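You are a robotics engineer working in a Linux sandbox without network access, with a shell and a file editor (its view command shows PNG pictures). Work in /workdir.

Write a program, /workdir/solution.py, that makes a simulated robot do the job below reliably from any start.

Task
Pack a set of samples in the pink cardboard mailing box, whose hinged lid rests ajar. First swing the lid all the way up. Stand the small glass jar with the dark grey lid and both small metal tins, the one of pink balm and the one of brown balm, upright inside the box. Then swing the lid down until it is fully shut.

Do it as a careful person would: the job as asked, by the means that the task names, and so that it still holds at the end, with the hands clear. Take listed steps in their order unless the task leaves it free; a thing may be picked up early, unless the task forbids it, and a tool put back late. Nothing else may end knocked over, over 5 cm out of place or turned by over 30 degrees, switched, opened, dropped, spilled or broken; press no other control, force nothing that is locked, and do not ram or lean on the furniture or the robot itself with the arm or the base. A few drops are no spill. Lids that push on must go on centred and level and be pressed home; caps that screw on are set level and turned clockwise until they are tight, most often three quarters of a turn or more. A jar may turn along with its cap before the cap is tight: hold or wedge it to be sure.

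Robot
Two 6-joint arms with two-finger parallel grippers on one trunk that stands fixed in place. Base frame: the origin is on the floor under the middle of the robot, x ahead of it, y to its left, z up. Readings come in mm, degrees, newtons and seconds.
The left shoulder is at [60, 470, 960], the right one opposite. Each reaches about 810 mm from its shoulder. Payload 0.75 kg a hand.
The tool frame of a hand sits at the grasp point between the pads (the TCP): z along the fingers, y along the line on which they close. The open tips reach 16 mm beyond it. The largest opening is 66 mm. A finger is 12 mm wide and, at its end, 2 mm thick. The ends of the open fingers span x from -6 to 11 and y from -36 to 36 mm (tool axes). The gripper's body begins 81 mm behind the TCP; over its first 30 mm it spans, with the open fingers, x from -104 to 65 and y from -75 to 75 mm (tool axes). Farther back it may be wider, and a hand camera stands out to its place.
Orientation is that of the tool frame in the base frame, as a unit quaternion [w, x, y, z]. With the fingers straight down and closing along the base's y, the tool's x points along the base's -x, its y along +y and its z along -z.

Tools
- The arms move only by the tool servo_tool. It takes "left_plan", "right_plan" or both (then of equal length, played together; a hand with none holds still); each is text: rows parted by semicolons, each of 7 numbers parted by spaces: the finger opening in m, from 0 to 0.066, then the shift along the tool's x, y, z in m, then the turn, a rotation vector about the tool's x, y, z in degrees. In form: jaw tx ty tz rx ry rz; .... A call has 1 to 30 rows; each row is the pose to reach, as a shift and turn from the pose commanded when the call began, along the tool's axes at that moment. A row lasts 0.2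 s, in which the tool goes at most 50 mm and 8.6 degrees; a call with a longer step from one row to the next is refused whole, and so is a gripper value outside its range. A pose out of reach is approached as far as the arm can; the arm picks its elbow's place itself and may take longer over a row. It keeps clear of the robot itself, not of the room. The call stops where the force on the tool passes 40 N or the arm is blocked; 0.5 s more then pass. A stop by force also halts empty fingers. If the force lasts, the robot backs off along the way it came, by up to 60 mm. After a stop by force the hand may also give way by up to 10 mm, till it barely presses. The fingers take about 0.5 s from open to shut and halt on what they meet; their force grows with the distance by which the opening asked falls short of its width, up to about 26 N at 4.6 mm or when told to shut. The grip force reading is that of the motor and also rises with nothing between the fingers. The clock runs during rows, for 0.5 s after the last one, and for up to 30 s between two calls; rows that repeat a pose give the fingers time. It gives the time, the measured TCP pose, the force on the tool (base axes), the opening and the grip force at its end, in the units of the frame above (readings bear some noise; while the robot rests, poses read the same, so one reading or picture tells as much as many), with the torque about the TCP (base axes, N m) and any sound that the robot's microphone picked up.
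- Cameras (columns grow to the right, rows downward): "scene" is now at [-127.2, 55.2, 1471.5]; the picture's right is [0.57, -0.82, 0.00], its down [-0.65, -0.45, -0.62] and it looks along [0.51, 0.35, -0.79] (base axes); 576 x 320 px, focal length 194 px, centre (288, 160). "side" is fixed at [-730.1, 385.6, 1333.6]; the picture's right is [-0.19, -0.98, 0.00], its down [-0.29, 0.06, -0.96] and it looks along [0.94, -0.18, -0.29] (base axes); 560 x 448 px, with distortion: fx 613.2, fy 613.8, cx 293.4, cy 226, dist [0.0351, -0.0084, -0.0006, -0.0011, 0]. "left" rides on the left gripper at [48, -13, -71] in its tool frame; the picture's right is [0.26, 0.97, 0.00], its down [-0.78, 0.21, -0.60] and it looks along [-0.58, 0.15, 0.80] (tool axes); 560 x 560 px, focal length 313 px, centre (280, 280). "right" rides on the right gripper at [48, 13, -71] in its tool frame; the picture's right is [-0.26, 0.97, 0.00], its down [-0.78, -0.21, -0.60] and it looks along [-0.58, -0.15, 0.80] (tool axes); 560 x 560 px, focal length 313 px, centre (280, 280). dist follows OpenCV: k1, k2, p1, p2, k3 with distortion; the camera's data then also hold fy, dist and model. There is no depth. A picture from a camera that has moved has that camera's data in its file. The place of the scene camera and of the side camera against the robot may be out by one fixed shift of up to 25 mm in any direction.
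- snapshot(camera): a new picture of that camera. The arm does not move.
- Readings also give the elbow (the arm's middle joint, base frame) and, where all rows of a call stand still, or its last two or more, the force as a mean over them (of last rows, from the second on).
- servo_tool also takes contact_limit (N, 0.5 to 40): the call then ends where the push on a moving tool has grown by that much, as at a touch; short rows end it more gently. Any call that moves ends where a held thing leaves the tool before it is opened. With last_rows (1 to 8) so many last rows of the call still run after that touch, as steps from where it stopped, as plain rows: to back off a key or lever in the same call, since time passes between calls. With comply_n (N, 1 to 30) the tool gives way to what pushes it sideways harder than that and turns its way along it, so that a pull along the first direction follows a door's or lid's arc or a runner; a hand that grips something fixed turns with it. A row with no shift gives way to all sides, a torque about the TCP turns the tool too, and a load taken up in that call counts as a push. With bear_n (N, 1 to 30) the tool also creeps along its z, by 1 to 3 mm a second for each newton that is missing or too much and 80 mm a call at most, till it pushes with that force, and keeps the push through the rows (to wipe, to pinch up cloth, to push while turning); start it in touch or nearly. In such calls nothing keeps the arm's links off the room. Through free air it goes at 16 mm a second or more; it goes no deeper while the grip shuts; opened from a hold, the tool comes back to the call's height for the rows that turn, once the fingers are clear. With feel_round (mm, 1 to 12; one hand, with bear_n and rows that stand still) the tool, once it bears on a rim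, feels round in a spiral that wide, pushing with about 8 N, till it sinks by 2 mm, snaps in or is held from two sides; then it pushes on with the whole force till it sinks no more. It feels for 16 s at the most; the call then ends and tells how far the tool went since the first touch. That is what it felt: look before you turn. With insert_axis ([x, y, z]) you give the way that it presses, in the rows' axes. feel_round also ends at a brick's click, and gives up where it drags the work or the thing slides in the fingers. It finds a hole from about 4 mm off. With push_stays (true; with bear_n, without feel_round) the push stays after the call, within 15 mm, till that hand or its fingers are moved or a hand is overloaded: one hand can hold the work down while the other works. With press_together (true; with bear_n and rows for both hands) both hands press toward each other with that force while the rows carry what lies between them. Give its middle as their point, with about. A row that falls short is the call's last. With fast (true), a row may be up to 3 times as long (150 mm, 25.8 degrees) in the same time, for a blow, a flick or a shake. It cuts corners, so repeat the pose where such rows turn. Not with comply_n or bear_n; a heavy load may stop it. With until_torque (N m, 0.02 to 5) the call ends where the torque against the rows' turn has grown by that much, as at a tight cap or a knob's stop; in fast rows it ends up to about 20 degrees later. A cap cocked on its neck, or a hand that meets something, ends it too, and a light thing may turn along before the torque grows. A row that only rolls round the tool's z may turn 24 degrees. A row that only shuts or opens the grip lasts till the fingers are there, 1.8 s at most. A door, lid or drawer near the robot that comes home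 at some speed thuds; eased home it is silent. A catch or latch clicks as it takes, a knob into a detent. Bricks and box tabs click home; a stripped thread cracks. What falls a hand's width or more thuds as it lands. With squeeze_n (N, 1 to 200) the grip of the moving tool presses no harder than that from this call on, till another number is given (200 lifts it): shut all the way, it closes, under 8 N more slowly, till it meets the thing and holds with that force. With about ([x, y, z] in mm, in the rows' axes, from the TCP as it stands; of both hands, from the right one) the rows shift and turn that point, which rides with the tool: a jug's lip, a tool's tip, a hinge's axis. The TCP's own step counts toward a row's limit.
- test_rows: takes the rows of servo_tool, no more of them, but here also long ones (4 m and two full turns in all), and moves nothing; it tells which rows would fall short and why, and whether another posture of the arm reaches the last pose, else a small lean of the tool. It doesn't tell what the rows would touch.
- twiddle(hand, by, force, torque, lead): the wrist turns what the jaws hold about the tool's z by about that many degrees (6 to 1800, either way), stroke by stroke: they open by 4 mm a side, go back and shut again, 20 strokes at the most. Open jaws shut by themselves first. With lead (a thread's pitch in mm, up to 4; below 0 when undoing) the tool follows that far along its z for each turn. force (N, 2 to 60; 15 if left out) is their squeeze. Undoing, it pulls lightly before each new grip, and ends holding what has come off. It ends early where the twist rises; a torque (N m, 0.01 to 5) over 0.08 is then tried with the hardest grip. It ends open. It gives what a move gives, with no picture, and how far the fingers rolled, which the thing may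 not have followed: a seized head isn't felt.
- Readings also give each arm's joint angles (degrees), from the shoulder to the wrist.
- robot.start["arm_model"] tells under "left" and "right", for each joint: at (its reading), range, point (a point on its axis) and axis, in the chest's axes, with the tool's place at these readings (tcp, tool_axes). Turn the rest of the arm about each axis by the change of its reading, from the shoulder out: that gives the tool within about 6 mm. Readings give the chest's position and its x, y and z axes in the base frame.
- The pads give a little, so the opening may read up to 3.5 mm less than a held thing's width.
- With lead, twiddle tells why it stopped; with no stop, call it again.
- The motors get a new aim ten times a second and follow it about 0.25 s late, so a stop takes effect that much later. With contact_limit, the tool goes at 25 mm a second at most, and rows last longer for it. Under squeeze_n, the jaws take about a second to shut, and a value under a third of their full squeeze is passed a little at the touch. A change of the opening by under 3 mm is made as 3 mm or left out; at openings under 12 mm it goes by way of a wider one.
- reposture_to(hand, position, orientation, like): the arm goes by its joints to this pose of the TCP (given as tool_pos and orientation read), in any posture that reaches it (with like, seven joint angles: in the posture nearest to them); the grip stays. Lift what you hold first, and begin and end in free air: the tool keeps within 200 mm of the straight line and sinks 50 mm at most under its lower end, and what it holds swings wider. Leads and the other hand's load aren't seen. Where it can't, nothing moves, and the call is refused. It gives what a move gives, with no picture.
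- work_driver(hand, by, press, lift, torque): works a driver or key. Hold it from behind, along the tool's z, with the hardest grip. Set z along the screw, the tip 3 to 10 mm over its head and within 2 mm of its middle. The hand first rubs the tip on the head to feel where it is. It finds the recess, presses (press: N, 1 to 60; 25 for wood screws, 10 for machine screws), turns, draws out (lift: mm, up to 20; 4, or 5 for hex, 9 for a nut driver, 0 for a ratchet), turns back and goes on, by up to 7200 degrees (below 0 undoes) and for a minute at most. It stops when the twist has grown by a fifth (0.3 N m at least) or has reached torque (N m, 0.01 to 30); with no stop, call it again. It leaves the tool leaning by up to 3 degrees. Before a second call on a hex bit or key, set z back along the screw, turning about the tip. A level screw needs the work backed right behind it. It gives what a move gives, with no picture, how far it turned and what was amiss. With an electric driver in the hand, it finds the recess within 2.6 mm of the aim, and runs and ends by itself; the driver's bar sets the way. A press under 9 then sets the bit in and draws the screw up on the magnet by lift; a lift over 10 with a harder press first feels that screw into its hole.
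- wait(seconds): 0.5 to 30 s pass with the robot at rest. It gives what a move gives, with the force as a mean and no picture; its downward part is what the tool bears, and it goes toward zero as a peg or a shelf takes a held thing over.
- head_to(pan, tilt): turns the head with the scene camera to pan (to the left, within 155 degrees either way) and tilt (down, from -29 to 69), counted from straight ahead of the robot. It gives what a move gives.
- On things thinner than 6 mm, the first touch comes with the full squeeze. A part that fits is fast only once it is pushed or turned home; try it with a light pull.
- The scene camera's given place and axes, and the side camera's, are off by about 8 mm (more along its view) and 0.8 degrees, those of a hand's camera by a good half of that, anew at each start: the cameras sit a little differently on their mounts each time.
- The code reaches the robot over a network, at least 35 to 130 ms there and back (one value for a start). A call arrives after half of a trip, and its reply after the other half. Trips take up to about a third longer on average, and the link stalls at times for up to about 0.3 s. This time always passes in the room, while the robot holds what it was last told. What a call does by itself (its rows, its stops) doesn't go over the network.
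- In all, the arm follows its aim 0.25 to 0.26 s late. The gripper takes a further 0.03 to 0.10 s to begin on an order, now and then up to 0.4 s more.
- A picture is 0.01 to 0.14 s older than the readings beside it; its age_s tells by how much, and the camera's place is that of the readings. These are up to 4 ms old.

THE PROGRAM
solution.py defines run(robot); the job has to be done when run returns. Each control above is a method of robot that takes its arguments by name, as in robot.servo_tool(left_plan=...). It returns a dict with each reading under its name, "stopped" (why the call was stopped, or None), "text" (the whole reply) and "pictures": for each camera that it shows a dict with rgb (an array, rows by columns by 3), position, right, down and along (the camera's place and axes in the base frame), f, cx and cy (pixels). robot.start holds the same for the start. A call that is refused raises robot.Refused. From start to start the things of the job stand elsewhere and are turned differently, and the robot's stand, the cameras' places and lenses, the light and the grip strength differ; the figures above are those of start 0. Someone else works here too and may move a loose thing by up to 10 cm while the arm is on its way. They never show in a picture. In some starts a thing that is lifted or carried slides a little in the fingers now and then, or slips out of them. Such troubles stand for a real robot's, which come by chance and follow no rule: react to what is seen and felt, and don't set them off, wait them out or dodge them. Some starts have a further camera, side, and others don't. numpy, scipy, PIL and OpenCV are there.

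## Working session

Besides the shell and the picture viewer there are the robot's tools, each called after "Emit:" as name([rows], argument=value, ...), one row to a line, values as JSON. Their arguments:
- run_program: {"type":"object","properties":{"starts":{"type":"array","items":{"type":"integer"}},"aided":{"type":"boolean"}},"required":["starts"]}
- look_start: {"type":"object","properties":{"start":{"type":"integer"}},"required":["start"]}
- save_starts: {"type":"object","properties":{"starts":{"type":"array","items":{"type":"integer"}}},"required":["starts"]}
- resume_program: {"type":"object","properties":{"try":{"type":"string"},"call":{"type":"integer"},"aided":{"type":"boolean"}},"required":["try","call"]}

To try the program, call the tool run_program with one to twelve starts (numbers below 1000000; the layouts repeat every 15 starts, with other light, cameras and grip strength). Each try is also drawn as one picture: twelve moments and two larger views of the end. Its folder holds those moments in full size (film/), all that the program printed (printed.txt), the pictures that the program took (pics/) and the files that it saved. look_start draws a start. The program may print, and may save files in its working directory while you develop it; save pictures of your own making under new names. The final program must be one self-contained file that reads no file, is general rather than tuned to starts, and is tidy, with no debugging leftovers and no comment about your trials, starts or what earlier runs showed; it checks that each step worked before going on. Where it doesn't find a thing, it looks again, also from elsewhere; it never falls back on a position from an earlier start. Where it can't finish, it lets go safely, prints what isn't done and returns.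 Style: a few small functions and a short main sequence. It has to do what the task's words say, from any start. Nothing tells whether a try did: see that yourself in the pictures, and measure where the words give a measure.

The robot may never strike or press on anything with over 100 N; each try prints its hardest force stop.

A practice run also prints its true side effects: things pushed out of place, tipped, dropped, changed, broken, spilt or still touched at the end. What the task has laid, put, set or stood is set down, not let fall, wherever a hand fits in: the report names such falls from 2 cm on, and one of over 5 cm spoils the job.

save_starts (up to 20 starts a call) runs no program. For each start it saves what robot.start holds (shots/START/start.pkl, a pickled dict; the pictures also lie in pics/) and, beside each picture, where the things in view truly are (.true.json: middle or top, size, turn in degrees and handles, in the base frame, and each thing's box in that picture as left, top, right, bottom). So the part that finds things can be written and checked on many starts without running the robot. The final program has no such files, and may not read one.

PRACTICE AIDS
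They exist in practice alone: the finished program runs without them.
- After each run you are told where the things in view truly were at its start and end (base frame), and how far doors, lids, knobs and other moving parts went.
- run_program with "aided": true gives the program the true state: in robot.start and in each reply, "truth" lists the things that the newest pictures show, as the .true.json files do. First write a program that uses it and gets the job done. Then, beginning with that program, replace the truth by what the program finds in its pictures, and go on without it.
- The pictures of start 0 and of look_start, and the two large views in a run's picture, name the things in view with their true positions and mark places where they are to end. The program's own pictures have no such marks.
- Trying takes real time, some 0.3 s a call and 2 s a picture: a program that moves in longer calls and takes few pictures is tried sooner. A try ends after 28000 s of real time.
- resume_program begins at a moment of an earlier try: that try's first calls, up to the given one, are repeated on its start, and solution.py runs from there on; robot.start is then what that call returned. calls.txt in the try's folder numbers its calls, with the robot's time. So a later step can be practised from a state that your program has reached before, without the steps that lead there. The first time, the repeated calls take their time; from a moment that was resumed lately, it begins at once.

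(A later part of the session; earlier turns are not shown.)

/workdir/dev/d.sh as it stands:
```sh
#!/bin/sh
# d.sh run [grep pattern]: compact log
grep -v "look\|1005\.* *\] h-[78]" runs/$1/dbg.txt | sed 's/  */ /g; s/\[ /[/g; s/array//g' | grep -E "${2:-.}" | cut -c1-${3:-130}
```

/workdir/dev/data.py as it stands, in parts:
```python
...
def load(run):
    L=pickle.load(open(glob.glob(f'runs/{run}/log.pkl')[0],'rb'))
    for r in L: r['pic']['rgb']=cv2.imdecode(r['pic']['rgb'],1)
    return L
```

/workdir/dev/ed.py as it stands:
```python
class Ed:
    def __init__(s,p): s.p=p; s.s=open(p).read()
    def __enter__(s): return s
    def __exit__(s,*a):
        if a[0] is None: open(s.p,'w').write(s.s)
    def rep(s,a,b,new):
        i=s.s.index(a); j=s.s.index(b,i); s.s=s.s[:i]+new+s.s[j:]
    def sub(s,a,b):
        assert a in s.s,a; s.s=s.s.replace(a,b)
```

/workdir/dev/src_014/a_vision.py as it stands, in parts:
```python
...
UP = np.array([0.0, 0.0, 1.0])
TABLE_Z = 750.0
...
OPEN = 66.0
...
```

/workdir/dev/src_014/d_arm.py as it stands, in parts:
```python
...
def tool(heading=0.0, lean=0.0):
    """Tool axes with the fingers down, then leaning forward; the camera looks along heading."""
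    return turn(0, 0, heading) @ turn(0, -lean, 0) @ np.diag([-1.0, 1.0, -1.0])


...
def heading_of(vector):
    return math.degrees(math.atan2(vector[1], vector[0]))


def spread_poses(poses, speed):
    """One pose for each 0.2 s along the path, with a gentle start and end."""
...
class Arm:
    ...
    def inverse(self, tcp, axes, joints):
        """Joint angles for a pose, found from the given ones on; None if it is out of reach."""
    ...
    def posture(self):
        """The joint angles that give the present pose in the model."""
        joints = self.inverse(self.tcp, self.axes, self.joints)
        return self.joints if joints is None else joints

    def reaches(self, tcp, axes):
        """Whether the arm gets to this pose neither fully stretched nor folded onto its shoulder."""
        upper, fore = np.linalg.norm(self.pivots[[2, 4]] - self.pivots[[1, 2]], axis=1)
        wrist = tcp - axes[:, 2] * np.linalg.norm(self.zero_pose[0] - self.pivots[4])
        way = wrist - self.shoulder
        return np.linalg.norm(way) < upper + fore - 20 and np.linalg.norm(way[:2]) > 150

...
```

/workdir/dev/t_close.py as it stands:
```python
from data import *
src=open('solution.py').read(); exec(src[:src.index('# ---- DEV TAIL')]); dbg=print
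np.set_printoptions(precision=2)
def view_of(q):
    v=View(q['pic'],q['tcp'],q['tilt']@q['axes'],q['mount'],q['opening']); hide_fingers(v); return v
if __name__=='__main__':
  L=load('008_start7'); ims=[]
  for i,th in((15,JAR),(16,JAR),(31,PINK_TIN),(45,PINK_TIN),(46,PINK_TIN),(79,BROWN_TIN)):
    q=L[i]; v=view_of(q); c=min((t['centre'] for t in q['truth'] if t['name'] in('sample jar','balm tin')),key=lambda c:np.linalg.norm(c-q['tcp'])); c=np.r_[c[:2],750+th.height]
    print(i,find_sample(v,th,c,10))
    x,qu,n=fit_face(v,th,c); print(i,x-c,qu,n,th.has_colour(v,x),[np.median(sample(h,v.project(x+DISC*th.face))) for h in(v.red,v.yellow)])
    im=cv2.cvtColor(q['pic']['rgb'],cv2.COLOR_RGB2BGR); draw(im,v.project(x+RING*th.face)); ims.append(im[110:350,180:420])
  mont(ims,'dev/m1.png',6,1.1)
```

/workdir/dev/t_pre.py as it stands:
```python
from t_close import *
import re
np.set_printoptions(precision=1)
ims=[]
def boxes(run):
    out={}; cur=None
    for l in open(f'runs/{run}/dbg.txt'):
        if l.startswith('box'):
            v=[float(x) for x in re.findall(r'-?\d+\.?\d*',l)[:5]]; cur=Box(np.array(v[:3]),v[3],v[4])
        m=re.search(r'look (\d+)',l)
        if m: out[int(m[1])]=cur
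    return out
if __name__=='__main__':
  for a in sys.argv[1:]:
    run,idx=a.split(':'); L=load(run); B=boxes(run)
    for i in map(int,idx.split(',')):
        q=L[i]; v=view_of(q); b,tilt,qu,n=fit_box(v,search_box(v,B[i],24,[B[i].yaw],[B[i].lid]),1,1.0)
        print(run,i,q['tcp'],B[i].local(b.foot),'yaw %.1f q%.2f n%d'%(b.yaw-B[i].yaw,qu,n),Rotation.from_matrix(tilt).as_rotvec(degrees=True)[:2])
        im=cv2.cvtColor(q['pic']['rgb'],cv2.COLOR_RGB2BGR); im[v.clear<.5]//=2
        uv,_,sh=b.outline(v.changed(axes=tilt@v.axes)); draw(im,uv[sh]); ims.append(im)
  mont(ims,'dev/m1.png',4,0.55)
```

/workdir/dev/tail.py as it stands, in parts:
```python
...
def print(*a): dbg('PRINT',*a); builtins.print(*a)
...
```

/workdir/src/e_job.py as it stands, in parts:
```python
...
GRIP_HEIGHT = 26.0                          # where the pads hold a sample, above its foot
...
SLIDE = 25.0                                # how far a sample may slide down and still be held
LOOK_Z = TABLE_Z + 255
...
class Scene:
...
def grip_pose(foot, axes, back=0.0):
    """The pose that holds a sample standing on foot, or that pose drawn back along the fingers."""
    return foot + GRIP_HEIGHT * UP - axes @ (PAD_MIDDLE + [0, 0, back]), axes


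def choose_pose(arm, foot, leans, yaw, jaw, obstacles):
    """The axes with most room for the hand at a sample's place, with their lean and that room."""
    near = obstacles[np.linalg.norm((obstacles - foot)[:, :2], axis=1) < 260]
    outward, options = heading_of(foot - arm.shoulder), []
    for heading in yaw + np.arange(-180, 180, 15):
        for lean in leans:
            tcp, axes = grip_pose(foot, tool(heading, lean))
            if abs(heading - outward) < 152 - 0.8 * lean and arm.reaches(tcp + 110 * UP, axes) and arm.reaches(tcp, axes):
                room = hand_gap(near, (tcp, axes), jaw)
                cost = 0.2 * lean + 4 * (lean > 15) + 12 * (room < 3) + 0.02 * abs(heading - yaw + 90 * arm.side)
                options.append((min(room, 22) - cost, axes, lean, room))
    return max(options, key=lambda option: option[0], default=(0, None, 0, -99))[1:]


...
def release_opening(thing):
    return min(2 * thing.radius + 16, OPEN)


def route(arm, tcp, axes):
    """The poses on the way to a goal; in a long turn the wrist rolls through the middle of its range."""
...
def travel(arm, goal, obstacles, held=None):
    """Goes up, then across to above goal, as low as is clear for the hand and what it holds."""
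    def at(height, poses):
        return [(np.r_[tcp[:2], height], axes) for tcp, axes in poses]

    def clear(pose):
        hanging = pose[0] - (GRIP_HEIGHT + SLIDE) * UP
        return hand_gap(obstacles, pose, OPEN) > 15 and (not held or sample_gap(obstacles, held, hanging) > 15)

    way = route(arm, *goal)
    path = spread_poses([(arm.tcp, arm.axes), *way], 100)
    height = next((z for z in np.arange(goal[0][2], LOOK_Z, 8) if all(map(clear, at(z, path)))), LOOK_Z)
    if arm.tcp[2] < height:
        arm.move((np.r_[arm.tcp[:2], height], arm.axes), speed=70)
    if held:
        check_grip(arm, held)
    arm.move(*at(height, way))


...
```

```bash
cd /workdir; dev/d.sh 015_start3 'plan|survey|PRINT|recheck|pick|!!| r to|TRUE (tin|sample|one|pink)' 150 | head -90; echo; dev/d.sh 015_start12 'plan|survey|PRINT|recheck|!!|TRUE pink' 170
```

```text
 TRUE sample jar [310. 110. 774.] -90.0 0
 TRUE tin0 [303. -160. 771.] -17.0 0
 TRUE tin1 [310. 182. 771.] 83.0 0
 TRUE pink mailer [350. 330. 780.] -90.0 0
 #2 r to [280. -469.9 1079.9] h0 err [1.2 1.3 1.4] 0.3 w 65.9 lid 29.3
 #3 r to [280. -469.9 1089.9] h0 err [0.4 0.3 1.6] 0.7 w 65.9 lid 29.3
recheck [21.1 -10. 11.6] -0.4 q0.85 n100
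 TRUE pink mailer [352. 330. 785.] -90.0 4
 TRUE pink mailer [350. 330. 780.] -90.0 0
survey {'glass jar': ([323., 126., 796.]), ' pink balm': ([331., -143., 787.]), 'brown balm': ([318., 194., 787.])} 569 [1.1 0. 4.4] [349.9 331.4 745.
plan left glass jar lean 0 room 34 [-0. 56. 3.]
pick 140 [-1.3 -9.2 -1.5]
pick 68 [-5.3 -1.6 0.7]
pick 24 [-2.8 -0.4 0.6]
 TRUE sample jar [306. 108. 873.] -90.0 1
 TRUE sample jar [347. 380. 880.] -91.0 3
recheck [3.1 2.9 2.2] -1.0 q0.96 n50
 TRUE sample jar [348. 385. 879.] -90.0 2
 TRUE sample jar [352. 389. 800.] -89.0 2
 TRUE sample jar [350. 384. 795.] -92.0 2
 TRUE sample jar [350. 388. 788.] -92.0 2
 TRUE sample jar [350. 386. 784.] -92.0 2
 TRUE sample jar [350. 385. 779.] -92.0 2
 TRUE sample jar [351. 386. 777.] -92.0 1
survey {' pink balm': ([330., -147., 786.]), 'brown balm': ([317., 192., 786.]), 'glass jar': ([345., 389., 798.])} 464 [0.6 0. -0.1] [348.2 331.5 744
plan right tin of pink balm lean 0 room 76 [-50.2 -318.4 5.5]
 #91 r to [269.8 -146.5 1065. ] h0 err [0.9 -2.8 0.5] 0.4 w 65.9 lid 130.0
 #93 r to [329.6 -144.5 916. ] h94 err [-1.5 -5. -4.4] 1.5 w 65.9 lid 130.0
 #94 r to [329.6 -144.5 916. ] h94 err [0.2 1.2 -3. ] 0.4 w 65.9 lid 130.0
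pick 140 [-26.4 -17.3 10. ]
 #96 r to [303.2 -161.8 854. ] h94 err [0.8 1.6 0.2] 0.3 w 65.9 lid 130.0
pick 68 [-0.5 4.7 -9.3]
 #98 r to [302.7 -157.1 800.7] h94 err [0.1 -2.2 1.2] 0.4 w 65.9 lid 130.0
pick 24 [-0.1 -0.2 0.1]
 #100 r to [302.6 -157.3 776.8] h94 err [0.8 -0. 0.6] 0.3 w 65.9 lid 130.0
 TRUE tin0 [321. 10. 771.] -17.0 1
 #102 r to [319.6 12.4 777. ] h94 err [0.7 0. -0.3] 0.3 w 39.6 lid 130.0
 TRUE tin0 [318. 7. 781.] -17.0 2
 #103 r to [319.6 12.4 802. ] h94 err [-2.6 -3.2 -15.7] 1.6 w 39.6 lid 130.0
 TRUE tin0 [320. 5. 778.] -17.0 2
 #104 r to [319.6 12.4 797. ] h94 err [-1. -4.7 -13.1] 1.3 w 39.6 lid 130.0
 #105 r to [318.6 7.7 783.9] h94 err [0.2 -0.2 0. ] 0.0 w 39.6 lid 130.0
 TRUE tin0 [318. -4. 771.] -17.0 0
 #108 r to [318.3 6.9 854.2] h94 err [-0.9 -4. -2.3] 1.8 w 57.7 lid 130.0
 #110 r to [317.4 2.9 960. ] h94 err [-0.3 -2.2 4.4] 0.7 w 65.9 lid 130.0
 #111 r to [280. -57.1 1079.9] h94 err [2.7 -0.6 0.8] 0.4 w 65.9 lid 130.0
 #112 r to [280. -469.9 1089.9] h0 err [-4.8 -0.6 4.5] 1.3 w 65.9 lid 130.0
survey {' pink balm': ([334., 12., 786.]), 'brown balm': ([316., 193., 786.]), 'glass jar': ([345., 389., 798.])} 504 [1. 0. -0.1] [348. 331.3 744.4]
plan left tin of pink balm lean 0 room 24 [-0. -4. 3.]
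pick 140 [-3.9 -10.1 -3.6]
pick 68 [-5.5 -1.1 2.2]
pick 24 [-2.2 -0.3 1.5]
 TRUE tin0 [315. -2. 865.] -17.0 1
 TRUE tin0 [315. -3. 874.] -17.0 1
 TRUE tin0 [345. 385. 874.] 44.0 1
recheck [4.9 3. 3. ] -1.0 q0.98 n56
 TRUE tin0 [350. 329. 875.] 44.0 1
 TRUE tin0 [352. 329. 794.] 45.0 1
 TRUE tin0 [351. 330. 790.] 45.0 1
 TRUE tin0 [349. 330. 784.] 45.0 1
 TRUE tin0 [350. 330. 778.] 45.0 1
 TRUE tin0 [352. 330. 774.] 45.0 1
survey {' pink balm': ([351., 330., 790.]), 'brown balm': ([318., 193., 787.]), 'glass jar': ([345., 389., 799.])} 429 [1.1 0. 0.6] [349.5 332. 744.6]
plan left tin of brown balm lean 0 room 28 [0. -61. 3.]
pick 140 [2. -3.3 -1.4]
pick 68 [-5.2 -2.9 1.7]
pick 24 [-1.7 -0.6 0.3]
 TRUE tin1 [303. 194. 771.] 81.0 0
 !! call 196 servo_tool stopped in row 7 (left hand): the held thing left the tool; the commanded pose is now the measured one []
PRINT Trying again: the left arm was stopped: stopped in row 7 (left hand): the held thing left the tool; the commanded pose is now the measured one
survey {' pink balm': ([352., 331., 790.]), 'brown balm': ([310., 206., 787.]), 'glass jar': ([346., 389., 799.])} 428 [1.1 0. -0.2] [349.3 331.7 744.
plan left tin of brown balm lean 0 room 14 [-0. -61. 3.]
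pick 140 [2.9 -4. -1.2]
 TRUE tin1 [329. 119. 771.] 79.0 0
 TRUE tin1 [329. 117. 771.] 79.0 0
pick 68 None
PRINT Trying again: the tin of brown balm is not where it was
 TRUE tin1 [333. 108. 771.] 81.0 0
survey {' pink balm': ([352., 330., 790.]), 'brown balm': ([344., 122., 787.]), 'glass jar': ([346., 389., 799.])} 456 [1.1 0. -0.4] [348.2 331.3 744.
plan left tin of brown balm lean 0 room 38 [-0. -61. 3.]
pick 140 [-0.9 -7. -2. ]
pick 68 [-5.1 -1.6 2.1]
pick 24 [-2.7 -0.9 0.5]
 TRUE tin1 [332. 109. 871.] 80.0 1
 TRUE tin1 [347. 381. 875.] 80.0 2
recheck [5.6 3. 4. ] -1.1 q1.00 n54
 TRUE tin1 [355. 268. 877.] 80.0 1
 TRUE tin1 [352. 272. 793.] 80.0 1
 TRUE tin1 [355. 270. 791.] 81.0 1
 TRUE tin1 [356. 272. 774.] 79.0 0

 TRUE pink mailer [400. 330. 780.] -90.0 0
recheck [26. 15.6 5.3] 3.0 q0.84 n111
 TRUE pink mailer [402. 330. 784.] -90.0 4
 TRUE pink mailer [400. 330. 780.] -90.0 0
survey {'glass jar': ([358., 118., 800.]), ' pink balm': ([343., 14., 791.]), 'brown balm': ([467., 198., 791.])} 891 [-1.5 0. 4.1] [397.3 326.4 748.6]
plan left glass jar lean 0 room 28 [0. 56. 3.]
recheck [-1.5 7.7 -6.4] -0.2 q1.00 n72
survey {' pink balm': ([344., 12., 790.]), 'brown balm': ([469., 195., 790.]), 'glass jar': ([392., 385., 802.])} 800 [-1.8 0. -0. ] [396.7 326.9 747.9]
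plan left tin of pink balm lean 0 room 30 [-0. -4. 3.]
recheck [-5.2 8. -12.9] -0.1 q0.98 n53
 TRUE pink mailer [397. 330. 780.] -90.0 0
 TRUE pink mailer [395. 330. 780.] -90.0 0
survey {' pink balm': ([386., 320., 793.]), 'brown balm': ([467., 190., 790.]), 'glass jar': ([388., 385., 802.])} 673 [-3. 0. -0.6] [390.8 326.9 747.6]
plan left tin of brown balm lean 8 room 1 [-0. -61. 3.]
recheck [-2.1 5.6 -2.8] -0.3 q0.98 n52
PRINT Done: the samples stand in the box and its lid is shut.
```

View /workdir/runs/015_start3/film.png

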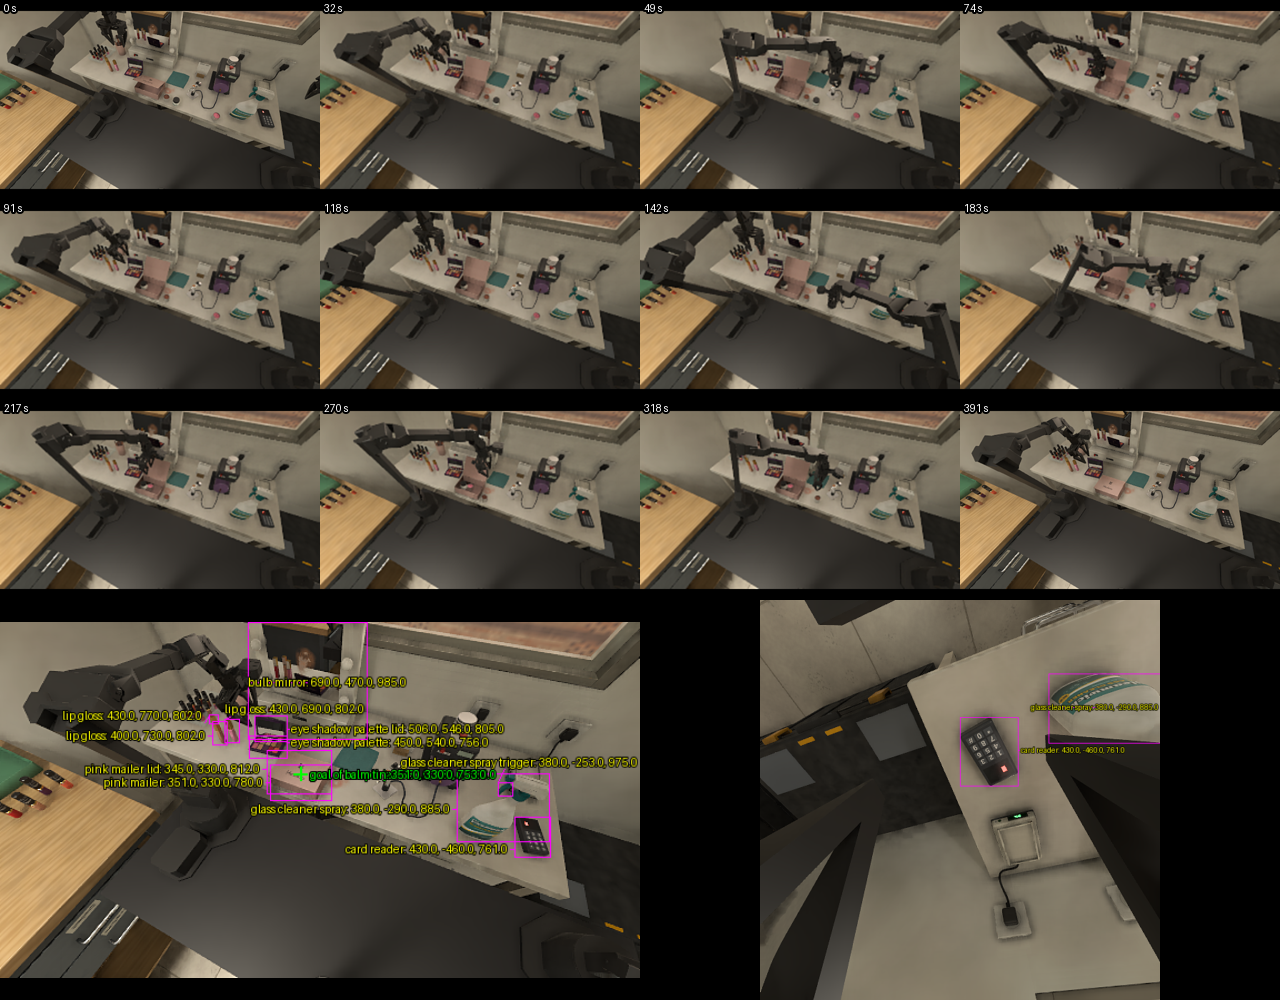

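```bash
cd /workdir; grep -n -B3 -A22 "recheck \[ *-5.2" runs/015_start12/dbg.txt | sed 's/  */ /g' | cut -c1-130; grep -n -B1 "^recheck" runs/015_start12/dbg.txt | grep look; dev/d.sh 014_start12 'recheck'; dev/d.sh 015_start12 '^box' 80
```

```text
139- TRUE tin0 [398. 378. 882.] -96.0 3
140- #95 l to [395. 380.8 880.9] h-88 err [ 3. -1. 4.7] 0.9 w 40.0 lid 130.0
141- #96 look 33
142:recheck [ -5.2 8. -12.9] -0.1 q0.98 n53
143- TRUE tin0 [390. 326. 882.] -96.0 3
144- TRUE lip gloss [480. 690. 802.] -90.0 0
145- #97 l to [391.4 328.7 885.6] h-88 err [-0.8 1. -0.3] 0.4 w 40.0 lid 130.0
146- TRUE tin0 [389. 325. 785.] -96.0 2
147- #98 l to [391.4 328.7 789. ] h-88 err [-1.7 -0.2 -1.1] 0.2 w 40.0 lid 130.0
148- TRUE tin0 [393. 325. 782.] -96.0 2
149- #99 l to [391.4 328.7 784. ] h-88 err [ 1.9 -0.6 1.2] 0.3 w 40.0 lid 130.0
150- TRUE tin0 [390. 325. 775.] -96.0 2
151- #100 l to [391.4 328.7 779. ] h-88 err [-0.3 0.5 -1.2] 0.2 w 40.0 lid 130.0
152- #101 l to [391.4 328.7 774. ] h-88 err [0.1 0. 3.4] 0.4 w 40.0 lid 130.0
153- #102 l to [391.5 328.7 777.4] h-88 err [ 0.1 -0.2 -0.1] 0.2 w 40.0 lid 130.0
154- TRUE sample jar [394. 386. 777.] -75.0 0
155- TRUE pink mailer [397. 330. 780.] -90.0 0
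156- TRUE tin0 [388. 325. 774.] -97.0 0
157- TRUE pink mailer [395. 330. 780.] -90.0 0
158- #104 l to [391.6 328. 847. ] h-88 err [ 1. -0.7 1.4] 0.2 w 58.0 lid 130.0
159- #105 l to [392.6 327.3 960. ] h-88 err [-1.2 -0.2 -0.6] 0.4 w 66.0 lid 130.0
160- #106 l to [ 382.6 461.5 1005. ] h-78 err [0. 0. 1.7] 0.5 w 66.0 lid 130.0
161- #107 look 34
162-box [392.3 327. 747.6] 1.8 130.9 q0.94 n143 [0.2 0.3 0. ] ['10:0.80:1431', '31:0.78:1430', '66:0.63:1470', '131:0.94:2812', '1
163-packed {'glass jar': array([-2., 58., 54.]), ' pink balm': array([-7., -7., 45.])}
164- #108 l to [ 377.3 347. 1005. ] h-80 err [1.1 1. 1.2] 0.5 w 66.0 lid 130.0
26-   #10 look 2
80-   #50 look 18
141-   #96 look 33
203-   #142 look 48
recheck [23.9 14.1 4.3] 3.1 q0.83 n113
recheck [4.5 6.2 -1.9] -0.2 q1.00 n43
recheck [3.5 8. -7.9] 0.1 q0.94 n64
recheck [3.1 4.9 -1.3] -0.3 q0.98 n46
box [388.7 324.6 750. ] -2.7 30.0 q0.91 n124 [0.3 -0.9 0. ] ['-12:0.75:1659', '3
box [387.9 325.8 748.8] -2.4 131.1 q0.94 n142 [-0.1 0.4 0. ] ['9:0.79:1748', '32
box [387.5 325.8 748.6] -2.4 131.3 q0.93 n141 [-0. 0. 0.] ['8:0.78:1740', '32:0.
box [396.7 326.9 747.9] 1.8 131.2 q0.94 n140 [-0.1 -0.3 0. ] ['10:0.80:1467', '3
box [392.3 327. 747.6] 1.8 130.9 q0.94 n143 [0.2 0.3 0. ] ['10:0.80:1431', '31:0
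box [389.1 325.7 747.4] 0.9 130.9 q0.96 n144 [-0.1 0.1 0. ] ['9:0.79:1388', '30:
box [388.6 324.4 750.3] 0.5 0.9 q0.96 n102 [-0.3 0.2 0. ] ['1:0.95:2043', '1:0.9
```

```bash
cd /workdir; cat > dev/t_lim.py <<'E'
from t_pre import *
class R: pass
r=R(); r.start=pickle.load(open('shots/12/start.pkl','rb')); A=Arm(r,'left')
def follow(j,poses):
    J=[]
    for p in spread_poses(poses,200):
        j=A.inverse(*p,j)
        if j is None: return None
        J.append(j)
    return np.array(J)
s=(np.array([371,-14,1005.]),tool(-80,20)); j0=follow(A.posture(),[(A.tcp,A.axes),s])[-1]; A.tcp,A.axes=s
for foot in ([470,190],[300,200],[350,0],[520,120]):
  foot=np.r_[foot,750.]; out=heading_of(foot-A.shoulder); print(foot)
  for lean in (0,8,15,25,35,45):
    row=[]
    for rel in (-165,-155,-145,-135,-120,120,135,145,155,165):
        ax=tool(out+rel,lean); g=grip_pose(foot,ax,140)
        if not(A.reaches(grip_pose(foot,ax)[0]+110*UP,ax)): row.append('   r   '); continue
        J=follow(j0,[s,*route(A,*g),grip_pose(foot,ax),(grip_pose(foot,ax)[0]+110*UP,ax)])
        row.append('   -   ' if J is None else '%3d/%3d'%(np.abs(J[:,5]).max(),J[:,4].max()))
    print(lean,' '.join(row))
E
python dev/t_lim.py
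```

```text
[470. 190. 750.]
0 164/ 76 154/ 80 144/ 79 134/ 79 119/ 78 119/ 75 134/ 75 144/ 75 154/ 75 164/ 75
8 166/ 92 157/ 90 148/ 89 139/ 87 126/ 83 126/ 83 139/ 87 148/ 88 157/ 89 166/ 90
15 167/108 159/106 150/102 142/ 97 130/ 90 130/ 91 142/ 98 150/101 159/105 167/108
25    r       -       -       -    133/101 133/105    -       -       -       r   
35    r       r       r       r       -       -       r       r       r       r   
45    r       r       r       r       -       -       r       r       r       r   
[300. 200. 750.]
0 164/ 73 154/ 73 144/ 74 134/ 74 119/ 74 119/ 73 134/ 73 144/ 73 154/ 73 164/ 73
8 167/ 73 159/ 73 151/ 75 143/ 74 130/ 74 130/ 73 142/ 73 151/ 73 159/ 73 167/ 73
15 169/ 82 162/ 81 155/ 81 148/ 79 137/ 75 136/ 74 147/ 78 155/ 79 162/ 81 169/ 82
25 170/ 96 164/ 94 158/ 92 152/ 89 143/ 83 143/ 83 152/ 89 158/ 91 164/ 94 170/ 96
35 171/110 165/108 160/104 155/100 148/ 92 147/ 92 155/100 160/104 165/107 171/110
45    -    166/125 161/118 157/113 151/101 150/102 156/113 161/118 166/123    -   
[350.   0. 750.]
0 164/ 86 154/ 86 144/ 86 134/ 87 119/ 87 119/ 86 134/ 86 144/ 86 154/ 86 164/ 86
8    r       r       r    138/104 124/ 98 124/ 97 138/104    r       r       r   
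15    r       r       r       r       r       r       r       r       r       r   
25    r       r       r       r       r       r       r       r       r       r   
35    r       r       r       r       r       r       r       r       r       r   
45    r       r       r       r       r       r       r       r       r       r   
[520. 120. 750.]
0    r       r       r       r       r       r       r       r       r       r   
8    r       r       r       r       r       r       r       r       r       r   
15    r       r       r       r       r       r       r       r       r       r   
25    r       r       r       r       r       r       r       r       r       r   
35    r       r       r       r       r       r       r       r       r       r   
45    r       r       r       r       r       r       r       r       r       r   
```

```bash
cd /workdir; cat > /tmp/e2.py <<'E'
import sys; sys.path.insert(0,'dev')
from ed import Ed
with Ed('src/e_job.py') as e:
    e.sub('''            if abs(heading - outward) < 152 - 0.8 * lean and arm.reaches(tcp + 110 * UP, axes) and arm.reaches(tcp, axes):
''','''            passed = tcp, tcp + 110 * UP, tcp - 110 * axes[:, 2]
            if abs(heading - outward) < 155 and all(arm.reaches(place, axes) for place in passed):
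''')
    e.sub('''    height = next((z for z in np.arange(goal[0][2], LOOK_Z, 8) if all(map(clear, at(z, path)))), LOOK_Z)
''','''    heights = np.arange(max(goal[0][2], TABLE_Z + GRIP_HEIGHT + SLIDE + 20), LOOK_Z, 8)
    height = next((z for z in heights if all(map(clear, at(z, path)))), LOOK_Z)
''')
    e.sub('2 * thing.radius + 16, OPEN','2 * thing.radius + 12, OPEN')
E
python /tmp/e2.py; cat > build.sh <<'E'
#!/bin/sh
# build.sh [dev]: with dev, the logging lines and the logger stay in
if [ "$1" = dev ]; then cat src/a_vision.py src/b_items.py src/d_arm.py src/e_job.py dev/tail.py > solution.py
else cat src/a_vision.py src/b_items.py src/d_arm.py src/e_job.py | grep -v '# DEV$' > solution.py; fi
python -m py_compile solution.py; wc -l solution.py
E
./build.sh dev; python dev/t_smoke.py
```

```text
1046 solution.py
34 ['      TRUE tin1 [400. 264. 774.] 54.0 0', '      TRUE sample jar [400. 380. 777.] -75.0 0', '      TRUE pink mailer [402. 329. 780.] -90.0 0']
```

Emit:
run_program(starts=[108,112,111,120])

```text
start 108: the program ran to its end; ended at 361 s after 259 calls; force stops 0; side effects: none; picture: runs/016_start108/film.png
truly, at the start (base frame, mm): pink mailer lid middle [353.0, 330.0, 847.0], turned to 29.3 degrees (shut 0.0, open 130.0); sample jar middle [310.0, 110.0, 774.0], turned -90.0 degrees; pink mailer inside top [350.0, 330.0, 753.0], turned -90.0 degrees; balm tin middle [303.0, -160.0, 771.0], turned -17.0 degrees; balm tin middle [310.0, 182.0, 771.0], turned 83.0 degrees; glass cleaner spray trigger middle [380.0, -253.0, 975.0], turned to -0.0 degrees (shut 0.0, open 20.0); glass cleaner spray middle [380.0, -290.0, 885.0], turned -90.0 degrees; card reader middle [430.0, -460.0, 761.0], turned -78.0 degrees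; pink mailer middle [350.0, 330.0, 780.0], turned -90.0 degrees; airbrush compressor vent valve middle [593.0, -150.0, 939.0], turned to 0.0 degrees (shut 0.0, open 90.0); card reader charger middle [680.0, -450.0, 768.0], turned -90.0 degrees; lid middle [310.0, 110.0, 795.0], turned -90.0 degrees; airbrush compressor power switch middle [546.0, -111.0, 898.0], slid to 0.0 (shut 0.0, open 18.0); eye shadow palette lid middle [506.0, 546.0, 805.0], turned to 105.0 degrees (shut 0.0, open 125.0); eye shadow palette middle [450.0, 540.0, 756.0], turned -84.0 degrees; airbrush compressor middle [620.0, -150.0, 840.0], turned -90.0 degrees
truly, at the end (base frame, mm): pink mailer lid middle [345.0, 330.0, 812.0], turned to -0.0 degrees (shut 0.0, open 130.0); sample jar middle [357.0, 385.0, 777.0], turned -94.0 degrees; balm tin middle [358.0, 327.0, 774.0], turned 112.0 degrees; balm tin middle [360.0, 268.0, 774.0], turned 82.0 degrees; lid middle [357.0, 385.0, 798.0], turned -94.0 degrees; glass cleaner spray trigger middle [380.0, -253.0, 975.0], turned to -0.0 degrees (shut 0.0, open 20.0); eye shadow palette lid middle [506.0, 546.0, 805.0], turned to 105.0 degrees (shut 0.0, open 125.0); pink mailer middle [351.0, 330.0, 780.0], turned -90.0 degrees; eye shadow palette middle [450.0, 540.0, 756.0], turned -84.0 degrees; lip gloss middle [430.0, 690.0, 802.0], turned -90.0 degrees; glass cleaner spray middle [380.0, -290.0, 885.0], turned -90.0 degrees; lip gloss middle [400.0, 730.0, 802.0], turned -90.0 degrees; card reader middle [430.0, -460.0, 761.0], turned -78.0 degrees; bulb mirror middle [690.0, 470.0, 985.0], turned -90.0 degrees; bulb mirror power switch middle [616.0, 619.0, 800.0], slid to 0.0 (shut 0.0, open 18.0); lip gloss middle [430.0, 770.0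, 802.0], turned -90.0 degrees
truly, parts that move: pink mailer lid turns from 0 (shut) to 130 (open) degrees: 29.3 at the start, -0 to 130 on the way, -0 at the end; glass cleaner spray trigger turns from 0 (shut) to 20 (open) degrees: -0 at the start, -0 to -0 on the way, -0 at the end; airbrush compressor vent valve turns from 0 (shut) to 90 (open) degrees: 0 at the start, 0 to 0 on the way, 0 at the end; airbrush compressor power switch slides from 0 (shut) to 18 (open) mm: 0 at the start, 0 to 0 on the way, 0 at the end; eye shadow palette lid turns from 0 (shut) to 125 (open) degrees: 105 at the start, 105 to 105 on the way, 105 at the end; airbrush air slider slides from 0 (shut) to 18 (open) mm: 0 at the start, 0 to 0 on the way, 0 at the end; bulb mirror power switch slides from 0 (shut) to 18 (open) mm: 0 at the start, 0 to 0 on the way, 0 at the end; mirror table blushers drawer slides from 0 (shut) to 330 (open) mm: 0 at the start, 0 to 0 on the way, 0 at the end
Trying again: the left arm was stopped: stopped in row 2 (left hand): the held thing left the tool; the commanded pose is now the measured one
Done: the samples stand in the box and its lid is shut.

start 112: the program ran to its end; ended at 343 s after 253 calls; force stops 0; side effects: none; picture: runs/016_start112/film.png
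truly, at the start (base frame, mm): pink mailer lid middle [403.0, 330.0, 847.0], turned to 29.3 degrees (shut 0.0, open 130.0); sample jar middle [360.0, 110.0, 774.0], turned -90.0 degrees; pink mailer inside top [400.0, 330.0, 753.0], turned -90.0 degrees; balm tin middle [369.0, -122.0, 771.0], turned 26.0 degrees; balm tin middle [471.0, 109.0, 771.0], turned 86.0 degrees; glass cleaner spray trigger middle [430.0, -253.0, 975.0], turned to -0.0 degrees (shut 0.0, open 20.0); glass cleaner spray middle [430.0, -290.0, 885.0], turned -90.0 degrees; card reader middle [480.0, -460.0, 761.0], turned -78.0 degrees; pink mailer middle [400.0, 330.0, 780.0], turned -90.0 degrees; airbrush compressor vent valve middle [643.0, -150.0, 939.0], turned to 0.0 degrees (shut 0.0, open 90.0); card reader charger middle [730.0, -450.0, 768.0], turned -90.0 degrees; airbrush compressor power switch middle [596.0, -111.0, 898.0], slid to 0.0 (shut 0.0, open 18.0)
truly, at the end (base frame, mm): pink mailer lid middle [396.0, 329.0, 812.0], turned to -0.0 degrees (shut 0.0, open 130.0); sample jar middle [396.0, 382.0, 777.0], turned -90.0 degrees; balm tin middle [400.0, 325.0, 774.0], turned 41.0 degrees; balm tin middle [403.0, 268.0, 774.0], turned 71.0 degrees; lid middle [396.0, 382.0, 798.0], turned -90.0 degrees; pink mailer middle [402.0, 329.0, 780.0], turned -90.0 degrees; eye shadow palette lid middle [556.0, 546.0, 805.0], turned to 105.0 degrees (shut 0.0, open 125.0); glass cleaner spray trigger middle [430.0, -253.0, 975.0], turned to -0.0 degrees (shut 0.0, open 20.0); eye shadow palette middle [500.0, 540.0, 756.0], turned -84.0 degrees; lip gloss middle [480.0, 690.0, 802.0], turned -90.0 degrees; glass cleaner spray middle [430.0, -290.0, 885.0], turned -90.0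 degrees; lip gloss middle [450.0, 730.0, 802.0], turned -90.0 degrees; bulb mirror middle [740.0, 470.0, 985.0], turned -90.0 degrees; lip gloss middle [480.0, 770.0, 802.0], turned -90.0 degrees; card reader middle [480.0, -460.0, 761.0], turned -78.0 degrees; microfibre cloth middle [585.0, 167.0, 753.0], its own corners [[512.0, 246.0, 754.0], [508.0, 99.0, 753.0], [655.0, 91.0, 755.0], [659.0, 238.0, 754.0]], 100% lying open
truly, parts that move: pink mailer lid turns from 0 (shut) to 130 (open) degrees: 29.3 at the start, -0 to 130 on the way, -0 at the end; glass cleaner spray trigger turns from 0 (shut) to 20 (open) degrees: -0 at the start, -0 to -0 on the way, -0 at the end; airbrush compressor vent valve turns from 0 (shut) to 90 (open) degrees: 0 at the start, 0 to 0 on the way, 0 at the end; airbrush compressor power switch slides from 0 (shut) to 18 (open) mm: 0 at the start, 0 to 0 on the way, 0 at the end; eye shadow palette lid turns from 0 (shut) to 125 (open) degrees: 105 at the start, 105 to 105 on the way, 105 at the end; bulb mirror power switch slides from 0 (shut) to 18 (open) mm: 0 at the start, 0 to 0 on the way, 0 at the end; airbrush air slider slides from 0 (shut) to 18 (open) mm: 0 at the start, 0 to 0 on the way, 0 at the end; mirror table blushers drawer slides from 0 (shut) to 330 (open) mm: 0 at the start, 0 to 0 on the way, 0 at the end
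Done: the samples stand in the box and its lid is shut.

start 111: the program ran to its end; ended at 338 s after 244 calls; force stops 0; side effects: none; picture: runs/016_start111/film.png
truly, at the start (base frame, mm): pink mailer lid middle [403.0, 330.0, 847.0], turned to 29.3 degrees (shut 0.0, open 130.0); sample jar middle [360.0, 110.0, 774.0], turned -90.0 degrees; pink mailer inside top [400.0, 330.0, 753.0], turned -90.0 degrees; balm tin middle [356.0, -103.0, 771.0], turned 154.0 degrees; balm tin middle [448.0, 192.0, 771.0], turned -180.0 degrees; glass cleaner spray trigger middle [430.0, -253.0, 975.0], turned to -0.0 degrees (shut 0.0, open 20.0); glass cleaner spray middle [430.0, -290.0, 885.0], turned -90.0 degrees; card reader middle [480.0, -460.0, 761.0], turned -78.0 degrees; pink mailer middle [400.0, 330.0, 780.0], turned -90.0 degrees; lid middle [360.0, 110.0, 795.0], turned -90.0 degrees; card reader charger middle [730.0, -450.0, 768.0], turned -90.0 degrees; airbrush compressor power switch middle [596.0, -111.0, 898.0], slid to 0.0 (shut 0.0, open 18.0); eye shadow palette lid middle [556.0, 546.0, 805.0], turned to 105.0 degrees (shut 0.0, open 125.0)
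truly, at the end (base frame, mm): pink mailer lid middle [395.0, 330.0, 812.0], turned to -0.0 degrees (shut 0.0, open 130.0); sample jar middle [398.0, 385.0, 777.0], turned -91.0 degrees; balm tin middle [398.0, 324.0, 774.0], turned -20.0 degrees; balm tin middle [400.0, 267.0, 774.0], turned 0.0 degrees; lid middle [398.0, 385.0, 798.0], turned -91.0 degrees; pink mailer middle [401.0, 330.0, 780.0], turned -90.0 degrees; eye shadow palette lid middle [556.0, 546.0, 805.0], turned to 105.0 degrees (shut 0.0, open 125.0); glass cleaner spray trigger middle [430.0, -253.0, 975.0], turned to -0.0 degrees (shut 0.0, open 20.0); eye shadow palette middle [500.0, 540.0, 756.0], turned -84.0 degrees; lip gloss middle [480.0, 690.0, 802.0], turned -90.0 degrees; glass cleaner spray middle [430.0, -290.0, 885.0], turned -90.0 degrees; lip gloss middle [450.0, 730.0, 802.0], turned -90.0 degrees; bulb mirror middle [740.0, 470.0, 985.0], turned -90.0 degrees; lip gloss middle [480.0, 770.0, 802.0], turned -90.0 degrees; bulb mirror power switch middle [666.0, 619.0, 800.0], slid to 0.0 (shut 0.0, open 18.0); card reader middle [480.0, -460.0, 761.0], turned -78.0 degrees
truly, parts that move: pink mailer lid turns from 0 (shut) to 130 (open) degrees: 29.3 at the start, -0 to 130 on the way, -0 at the end; glass cleaner spray trigger turns from 0 (shut) to 20 (open) degrees: -0 at the start, -0 to -0 on the way, -0 at the end; airbrush compressor power switch slides from 0 (shut) to 18 (open) mm: 0 at the start, 0 to 0 on the way, 0 at the end; eye shadow palette lid turns from 0 (shut) to 125 (open) degrees: 105 at the start, 105 to 105 on the way, 105 at the end; bulb mirror power switch slides from 0 (shut) to 18 (open) mm: 0 at the start, 0 to 0 on the way, 0 at the end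; airbrush air slider slides from 0 (shut) to 18 (open) mm: 0 at the start, 0 to 0 on the way, 0 at the end; airbrush compressor vent valve turns from 0 (shut) to 90 (open) degrees: 0 at the start, 0 to 0 on the way, 0 at the end; mirror table blushers drawer slides from 0 (shut) to 330 (open) mm: 0 at the start, 0 to 0 on the way, 0 at the end
Trying again: the tin of pink balm is not where it was
Done: the samples stand in the box and its lid is shut.

start 120: the program ran to its end; ended at 300 s after 218 calls; force stops 3, the hardest at 40 N; side effects: none; picture: runs/016_start120/film.png
truly, at the start (base frame, mm): pink mailer lid middle [403.0, 330.0, 847.0], turned to 29.3 degrees (shut 0.0, open 130.0); sample jar middle [360.0, 110.0, 774.0], turned -90.0 degrees; pink mailer inside top [400.0, 330.0, 753.0], turned -90.0 degrees; balm tin middle [368.0, -82.0, 771.0], turned 149.0 degrees; balm tin middle [365.0, 191.0, 771.0], turned 0.0 degrees; glass cleaner spray trigger middle [430.0, -253.0, 975.0], turned to -0.0 degrees (shut 0.0, open 20.0); glass cleaner spray middle [430.0, -290.0, 885.0], turned -90.0 degrees; card reader middle [480.0, -460.0, 761.0], turned -78.0 degrees; eye shadow palette lid middle [556.0, 546.0, 805.0], turned to 105.0 degrees (shut 0.0, open 125.0); pink mailer middle [400.0, 330.0, 780.0], turned -90.0 degrees; lip gloss middle [480.0, 690.0, 802.0], turned -90.0 degrees; eye shadow palette middle [500.0, 540.0, 756.0], turned -84.0 degrees; lip gloss middle [450.0, 730.0, 802.0], turned -90.0 degrees; airbrush compressor vent valve middle [643.0, -150.0, 939.0], turned to 0.0 degrees (shut 0.0, open 90.0); lip gloss middle [480.0, 770.0, 802.0], turned -90.0 degrees; card reader charger middle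 [730.0, -450.0, 768.0], turned -90.0 degrees
truly, at the end (base frame, mm): pink mailer lid middle [395.0, 330.0, 812.0], turned to -0.0 degrees (shut 0.0, open 130.0); sample jar middle [400.0, 382.0, 777.0], turned -61.0 degrees; pink mailer inside top [401.0, 330.0, 753.0], turned -90.0 degrees; balm tin middle [399.0, 321.0, 774.0], turned 119.0 degrees; balm tin middle [396.0, 269.0, 774.0], turned 0.0 degrees; lid middle [400.0, 382.0, 798.0], turned -61.0 degrees; pink mailer middle [401.0, 330.0, 780.0], turned -90.0 degrees; eye shadow palette lid middle [556.0, 546.0, 805.0], turned to 105.0 degrees (shut 0.0, open 125.0); eye shadow palette middle [500.0, 540.0, 756.0], turned -84.0 degrees; glass cleaner spray trigger middle [430.0, -253.0, 975.0], turned to -0.0 degrees (shut 0.0, open 20.0); lip gloss middle [480.0, 690.0, 802.0], turned -90.0 degrees; lip gloss middle [450.0, 730.0, 802.0], turned -90.0 degrees; glass cleaner spray middle [430.0, -290.0, 885.0], turned -90.0 degrees; bulb mirror middle [740.0, 470.0, 985.0], turned -90.0 degrees; lip gloss middle [480.0, 770.0, 802.0], turned -90.0 degrees; card reader middle [480.0, -460.0, 761.0], turned -78.0 degrees
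truly, parts that move: pink mailer lid turns from 0 (shut) to 130 (open) degrees: 29.3 at the start, -0 to 130 on the way, -0 at the end; glass cleaner spray trigger turns from 0 (shut) to 20 (open) degrees: -0 at the start, -0 to -0 on the way, -0 at the end; eye shadow palette lid turns from 0 (shut) to 125 (open) degrees: 105 at the start, 105 to 105 on the way, 105 at the end; airbrush compressor vent valve turns from 0 (shut) to 90 (open) degrees: 0 at the start, 0 to 0 on the way, 0 at the end; bulb mirror power switch slides from 0 (shut) to 18 (open) mm: 0 at the start, 0 to 0 on the way, 0 at the end; airbrush air slider slides from 0 (shut) to 18 (open) mm: 0 at the start, 0 to 0 on the way, 0 at the end; airbrush compressor power switch slides from 0 (shut) to 18 (open) mm: 0 at the start, 0 to 0 on the way, 0 at the end; mirror table blushers drawer slides from 0 (shut) to 330 (open) mm: 0 at the start, 0 to 0 on the way, 0 at the end
Trying again: the left arm was stopped: stopped in row 3 (left hand): the force on the tool passed its limit at 40 N (the readings are from after the stop); the commanded pose is now the measured one
Done: the samples stand in the box and its lid is shut.
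```

```bash
cd /workdir; cp solution.py dev/sol_016.py; grep -B12 -A14 '!!' runs/016_start120/dbg.txt | grep -v look | sed 's/  */ /g' | cut -c1-150; cat runs/016_start120/calls.txt | grep -n -i "stop\|force" | head; dev/d.sh 016_start108 'plan|PRINT|recheck|pick|!!|survey' 130
```

```text
 #86 l to [361.7 -36.7 903.7] h-106 err [-0.3 -1. -0.8] 0.3 w 64.2 lid None
 #88 l to [361.7 -36.7 903.7] h-106 err [-2.6 5.2 -7.8] 1.6 w 64.2 lid None
pick 140 [16.5 9.8 4. ]
 #90 l to [369.6 -56. 842.5] h-106 err [1. 0.7 1.5] 0.3 w 64.2 lid None
pick 68 [6. 1.2 2.2]
 #92 l to [370.4 -72.7 804.8] h-106 err [-1.6 -1. -0.3] 0.2 w 64.2 lid None
pick 24 [3.1 0.1 0.4]
 #94 l to [370.7 -82.3 783.5] h-106 err [ 0.1 -0.8 0.2] 0.3 w 64.2 lid None
 #97 l to [370.8 -83.2 893. ] h-106 err [-1.3 0.5 1.4] 1.3 w 40.2 lid None
 !! call 98 servo_tool stopped in row 3 (left hand): the force on the tool passed its limit at 40 N (the readings are from after the stop); the comman
 #99 l to [360.6 112.3 893. ] h44 err [ 9.4 -192.3 -7.5] 149.6 w 40.2 lid None
 #100 l to [370. -80. 893.] h-106 err [ 0.9 -0.6 4.5] 0.3 w 40.2 lid None
 !! call 101 servo_tool stopped in row 3 (left hand): the force on the tool passed its limit at 40 N (the readings are from after the stop); the comma
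 #102 l to [370.7 -82.3 893. ] h-106 err [ 0.3 1.2 -15.5] 1.6 w 40.2 lid None
PRINT Trying again: the left arm was stopped: stopped in row 3 (left hand): the force on the tool passed its limit at 40 N (the readings are from afte
 #103 l to [371. -81.1 872.5] h-106 err [ 1.1 -0.5 -6.3] 0.4 w 40.0 lid None
 !! call 104 servo_tool stopped in row 3 (left hand): the force on the tool passed its limit at 40 N (the readings are from after the stop); the comma
 #105 l to [371. -81.1 867.5] h-106 err [ -0.2 1.5 -13.4] 1.2 w 40.0 lid None
 #107 l to [371.7 -64.9 900.9] h-106 err [ 0.5 0.5 -6. ] 0.1 w 66.0 lid None
 #110 l to [362.2 -46.8 960. ] h-106 err [0.9 0.1 3.4] 0.4 w 66.0 lid None
 #111 l to [ 386.3 464.5 1005. ] h-81 err [ 0. 0.6 -1.4] 0.2 w 66.0 lid None
box [393. 329.6 751.8] -1.6 131.4 q0.98 n147 [-0. -0.2 0. ] ['6:0.78:1339', '32:0.68:1360', '66:0.59:1360', '131:0.98:2677', '131:0.98:2677']
packed {'glass jar': array([-1., 54., 54.])}
 #113 l to [ 378. 349.6 1005. ] h-80 err [ 1.1 -0. 3.3] 1.0 w 66.0 lid None
 #115 l to [ 378. 309.6 1005. ] h-80 err [-0.5 -0.1 -1.1] 0.5 w 66.0 lid None
 #117 l to [ 378. 269.6 1005. ] h-80 err [-0. 0.7 -1.1] 0.4 w 66.0 lid None
 #119 l to [ 378. 229.6 1005. ] h-80 err [-1.7 -1. 0.9] 0.5 w 66.0 lid None
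recheck [22.3 -12.2 11.7] -0.5 q0.88 n114
survey {'glass jar': ([326., 131., 798.]), ' pink balm': ([332., -142., 789.]), 'brown balm': ([322., 198., 789.])} 624 [1.8 0. 4.
plan left glass jar lean 0 room 32 [-0. 56. 3.]
pick 140 [-2.3 -14.2 -0.7]
pick 68 [-7.3 -1.8 0.3]
pick 24 [-3.4 -0.1 0.6]
recheck [1. 2.3 1.3] -0.7 q0.97 n60
survey {' pink balm': ([332., -146., 789.]), 'brown balm': ([322., 195., 789.]), 'glass jar': ([356., 390., 801.])} 584 [1. 0. -0.
plan left tin of pink balm lean 35 room 48 [-52.5 -213.6 3.2]
pick 140 [-24. -13.5 -7.2]
pick 68 [-6.7 1. 1.2]
pick 24 [-2.6 0.9 0.1]
 !! call 98 servo_tool stopped in row 2 (left hand): the held thing left the tool; the commanded pose is now the measured one []
PRINT Trying again: the left arm was stopped: stopped in row 2 (left hand): the held thing left the tool; the commanded pose is no
survey {' pink balm': ([309., -144., 789.]), 'brown balm': ([321., 194., 789.]), 'glass jar': ([357., 387., 801.])} 581 [0.9 0. -0
plan left tin of pink balm lean 35 room 58 [-50.2 -213.1 3.2]
pick 140 [-24. -12.7 -7.8]
pick 68 [-6.4 1.5 1.8]
pick 24 [-2. 0.1 0.1]
survey {' pink balm': ([324., 133., 790.]), 'brown balm': ([323., 196., 790.]), 'glass jar': ([356., 387., 802.])} 652 [1.4 0. 0.8
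plan left tin of pink balm lean 0 room 29 [-0. -4. 3.]
pick 140 [-2.3 -8.2 -0.4]
pick 68 [-7.5 -1.7 1.1]
pick 24 [-3.9 -0.8 0.3]
recheck [0.5 2.4 2.2] -0.3 q0.99 n78
survey {' pink balm': ([361., 329., 792.]), 'brown balm': ([321., 195., 789.]), 'glass jar': ([357., 387., 801.])} 516 [1.2 0. -0.
plan left tin of brown balm lean 0 room 25 [0. -61. 3.]
pick 140 [1. -6.2 -0.9]
pick 68 [-6.6 -2. 1.5]
pick 24 [-3.2 -1. 0.7]
recheck [1.6 2.6 3.1] -0.5 q0.91 n77
PRINT Done: the samples stand in the box and its lid is shut.
```

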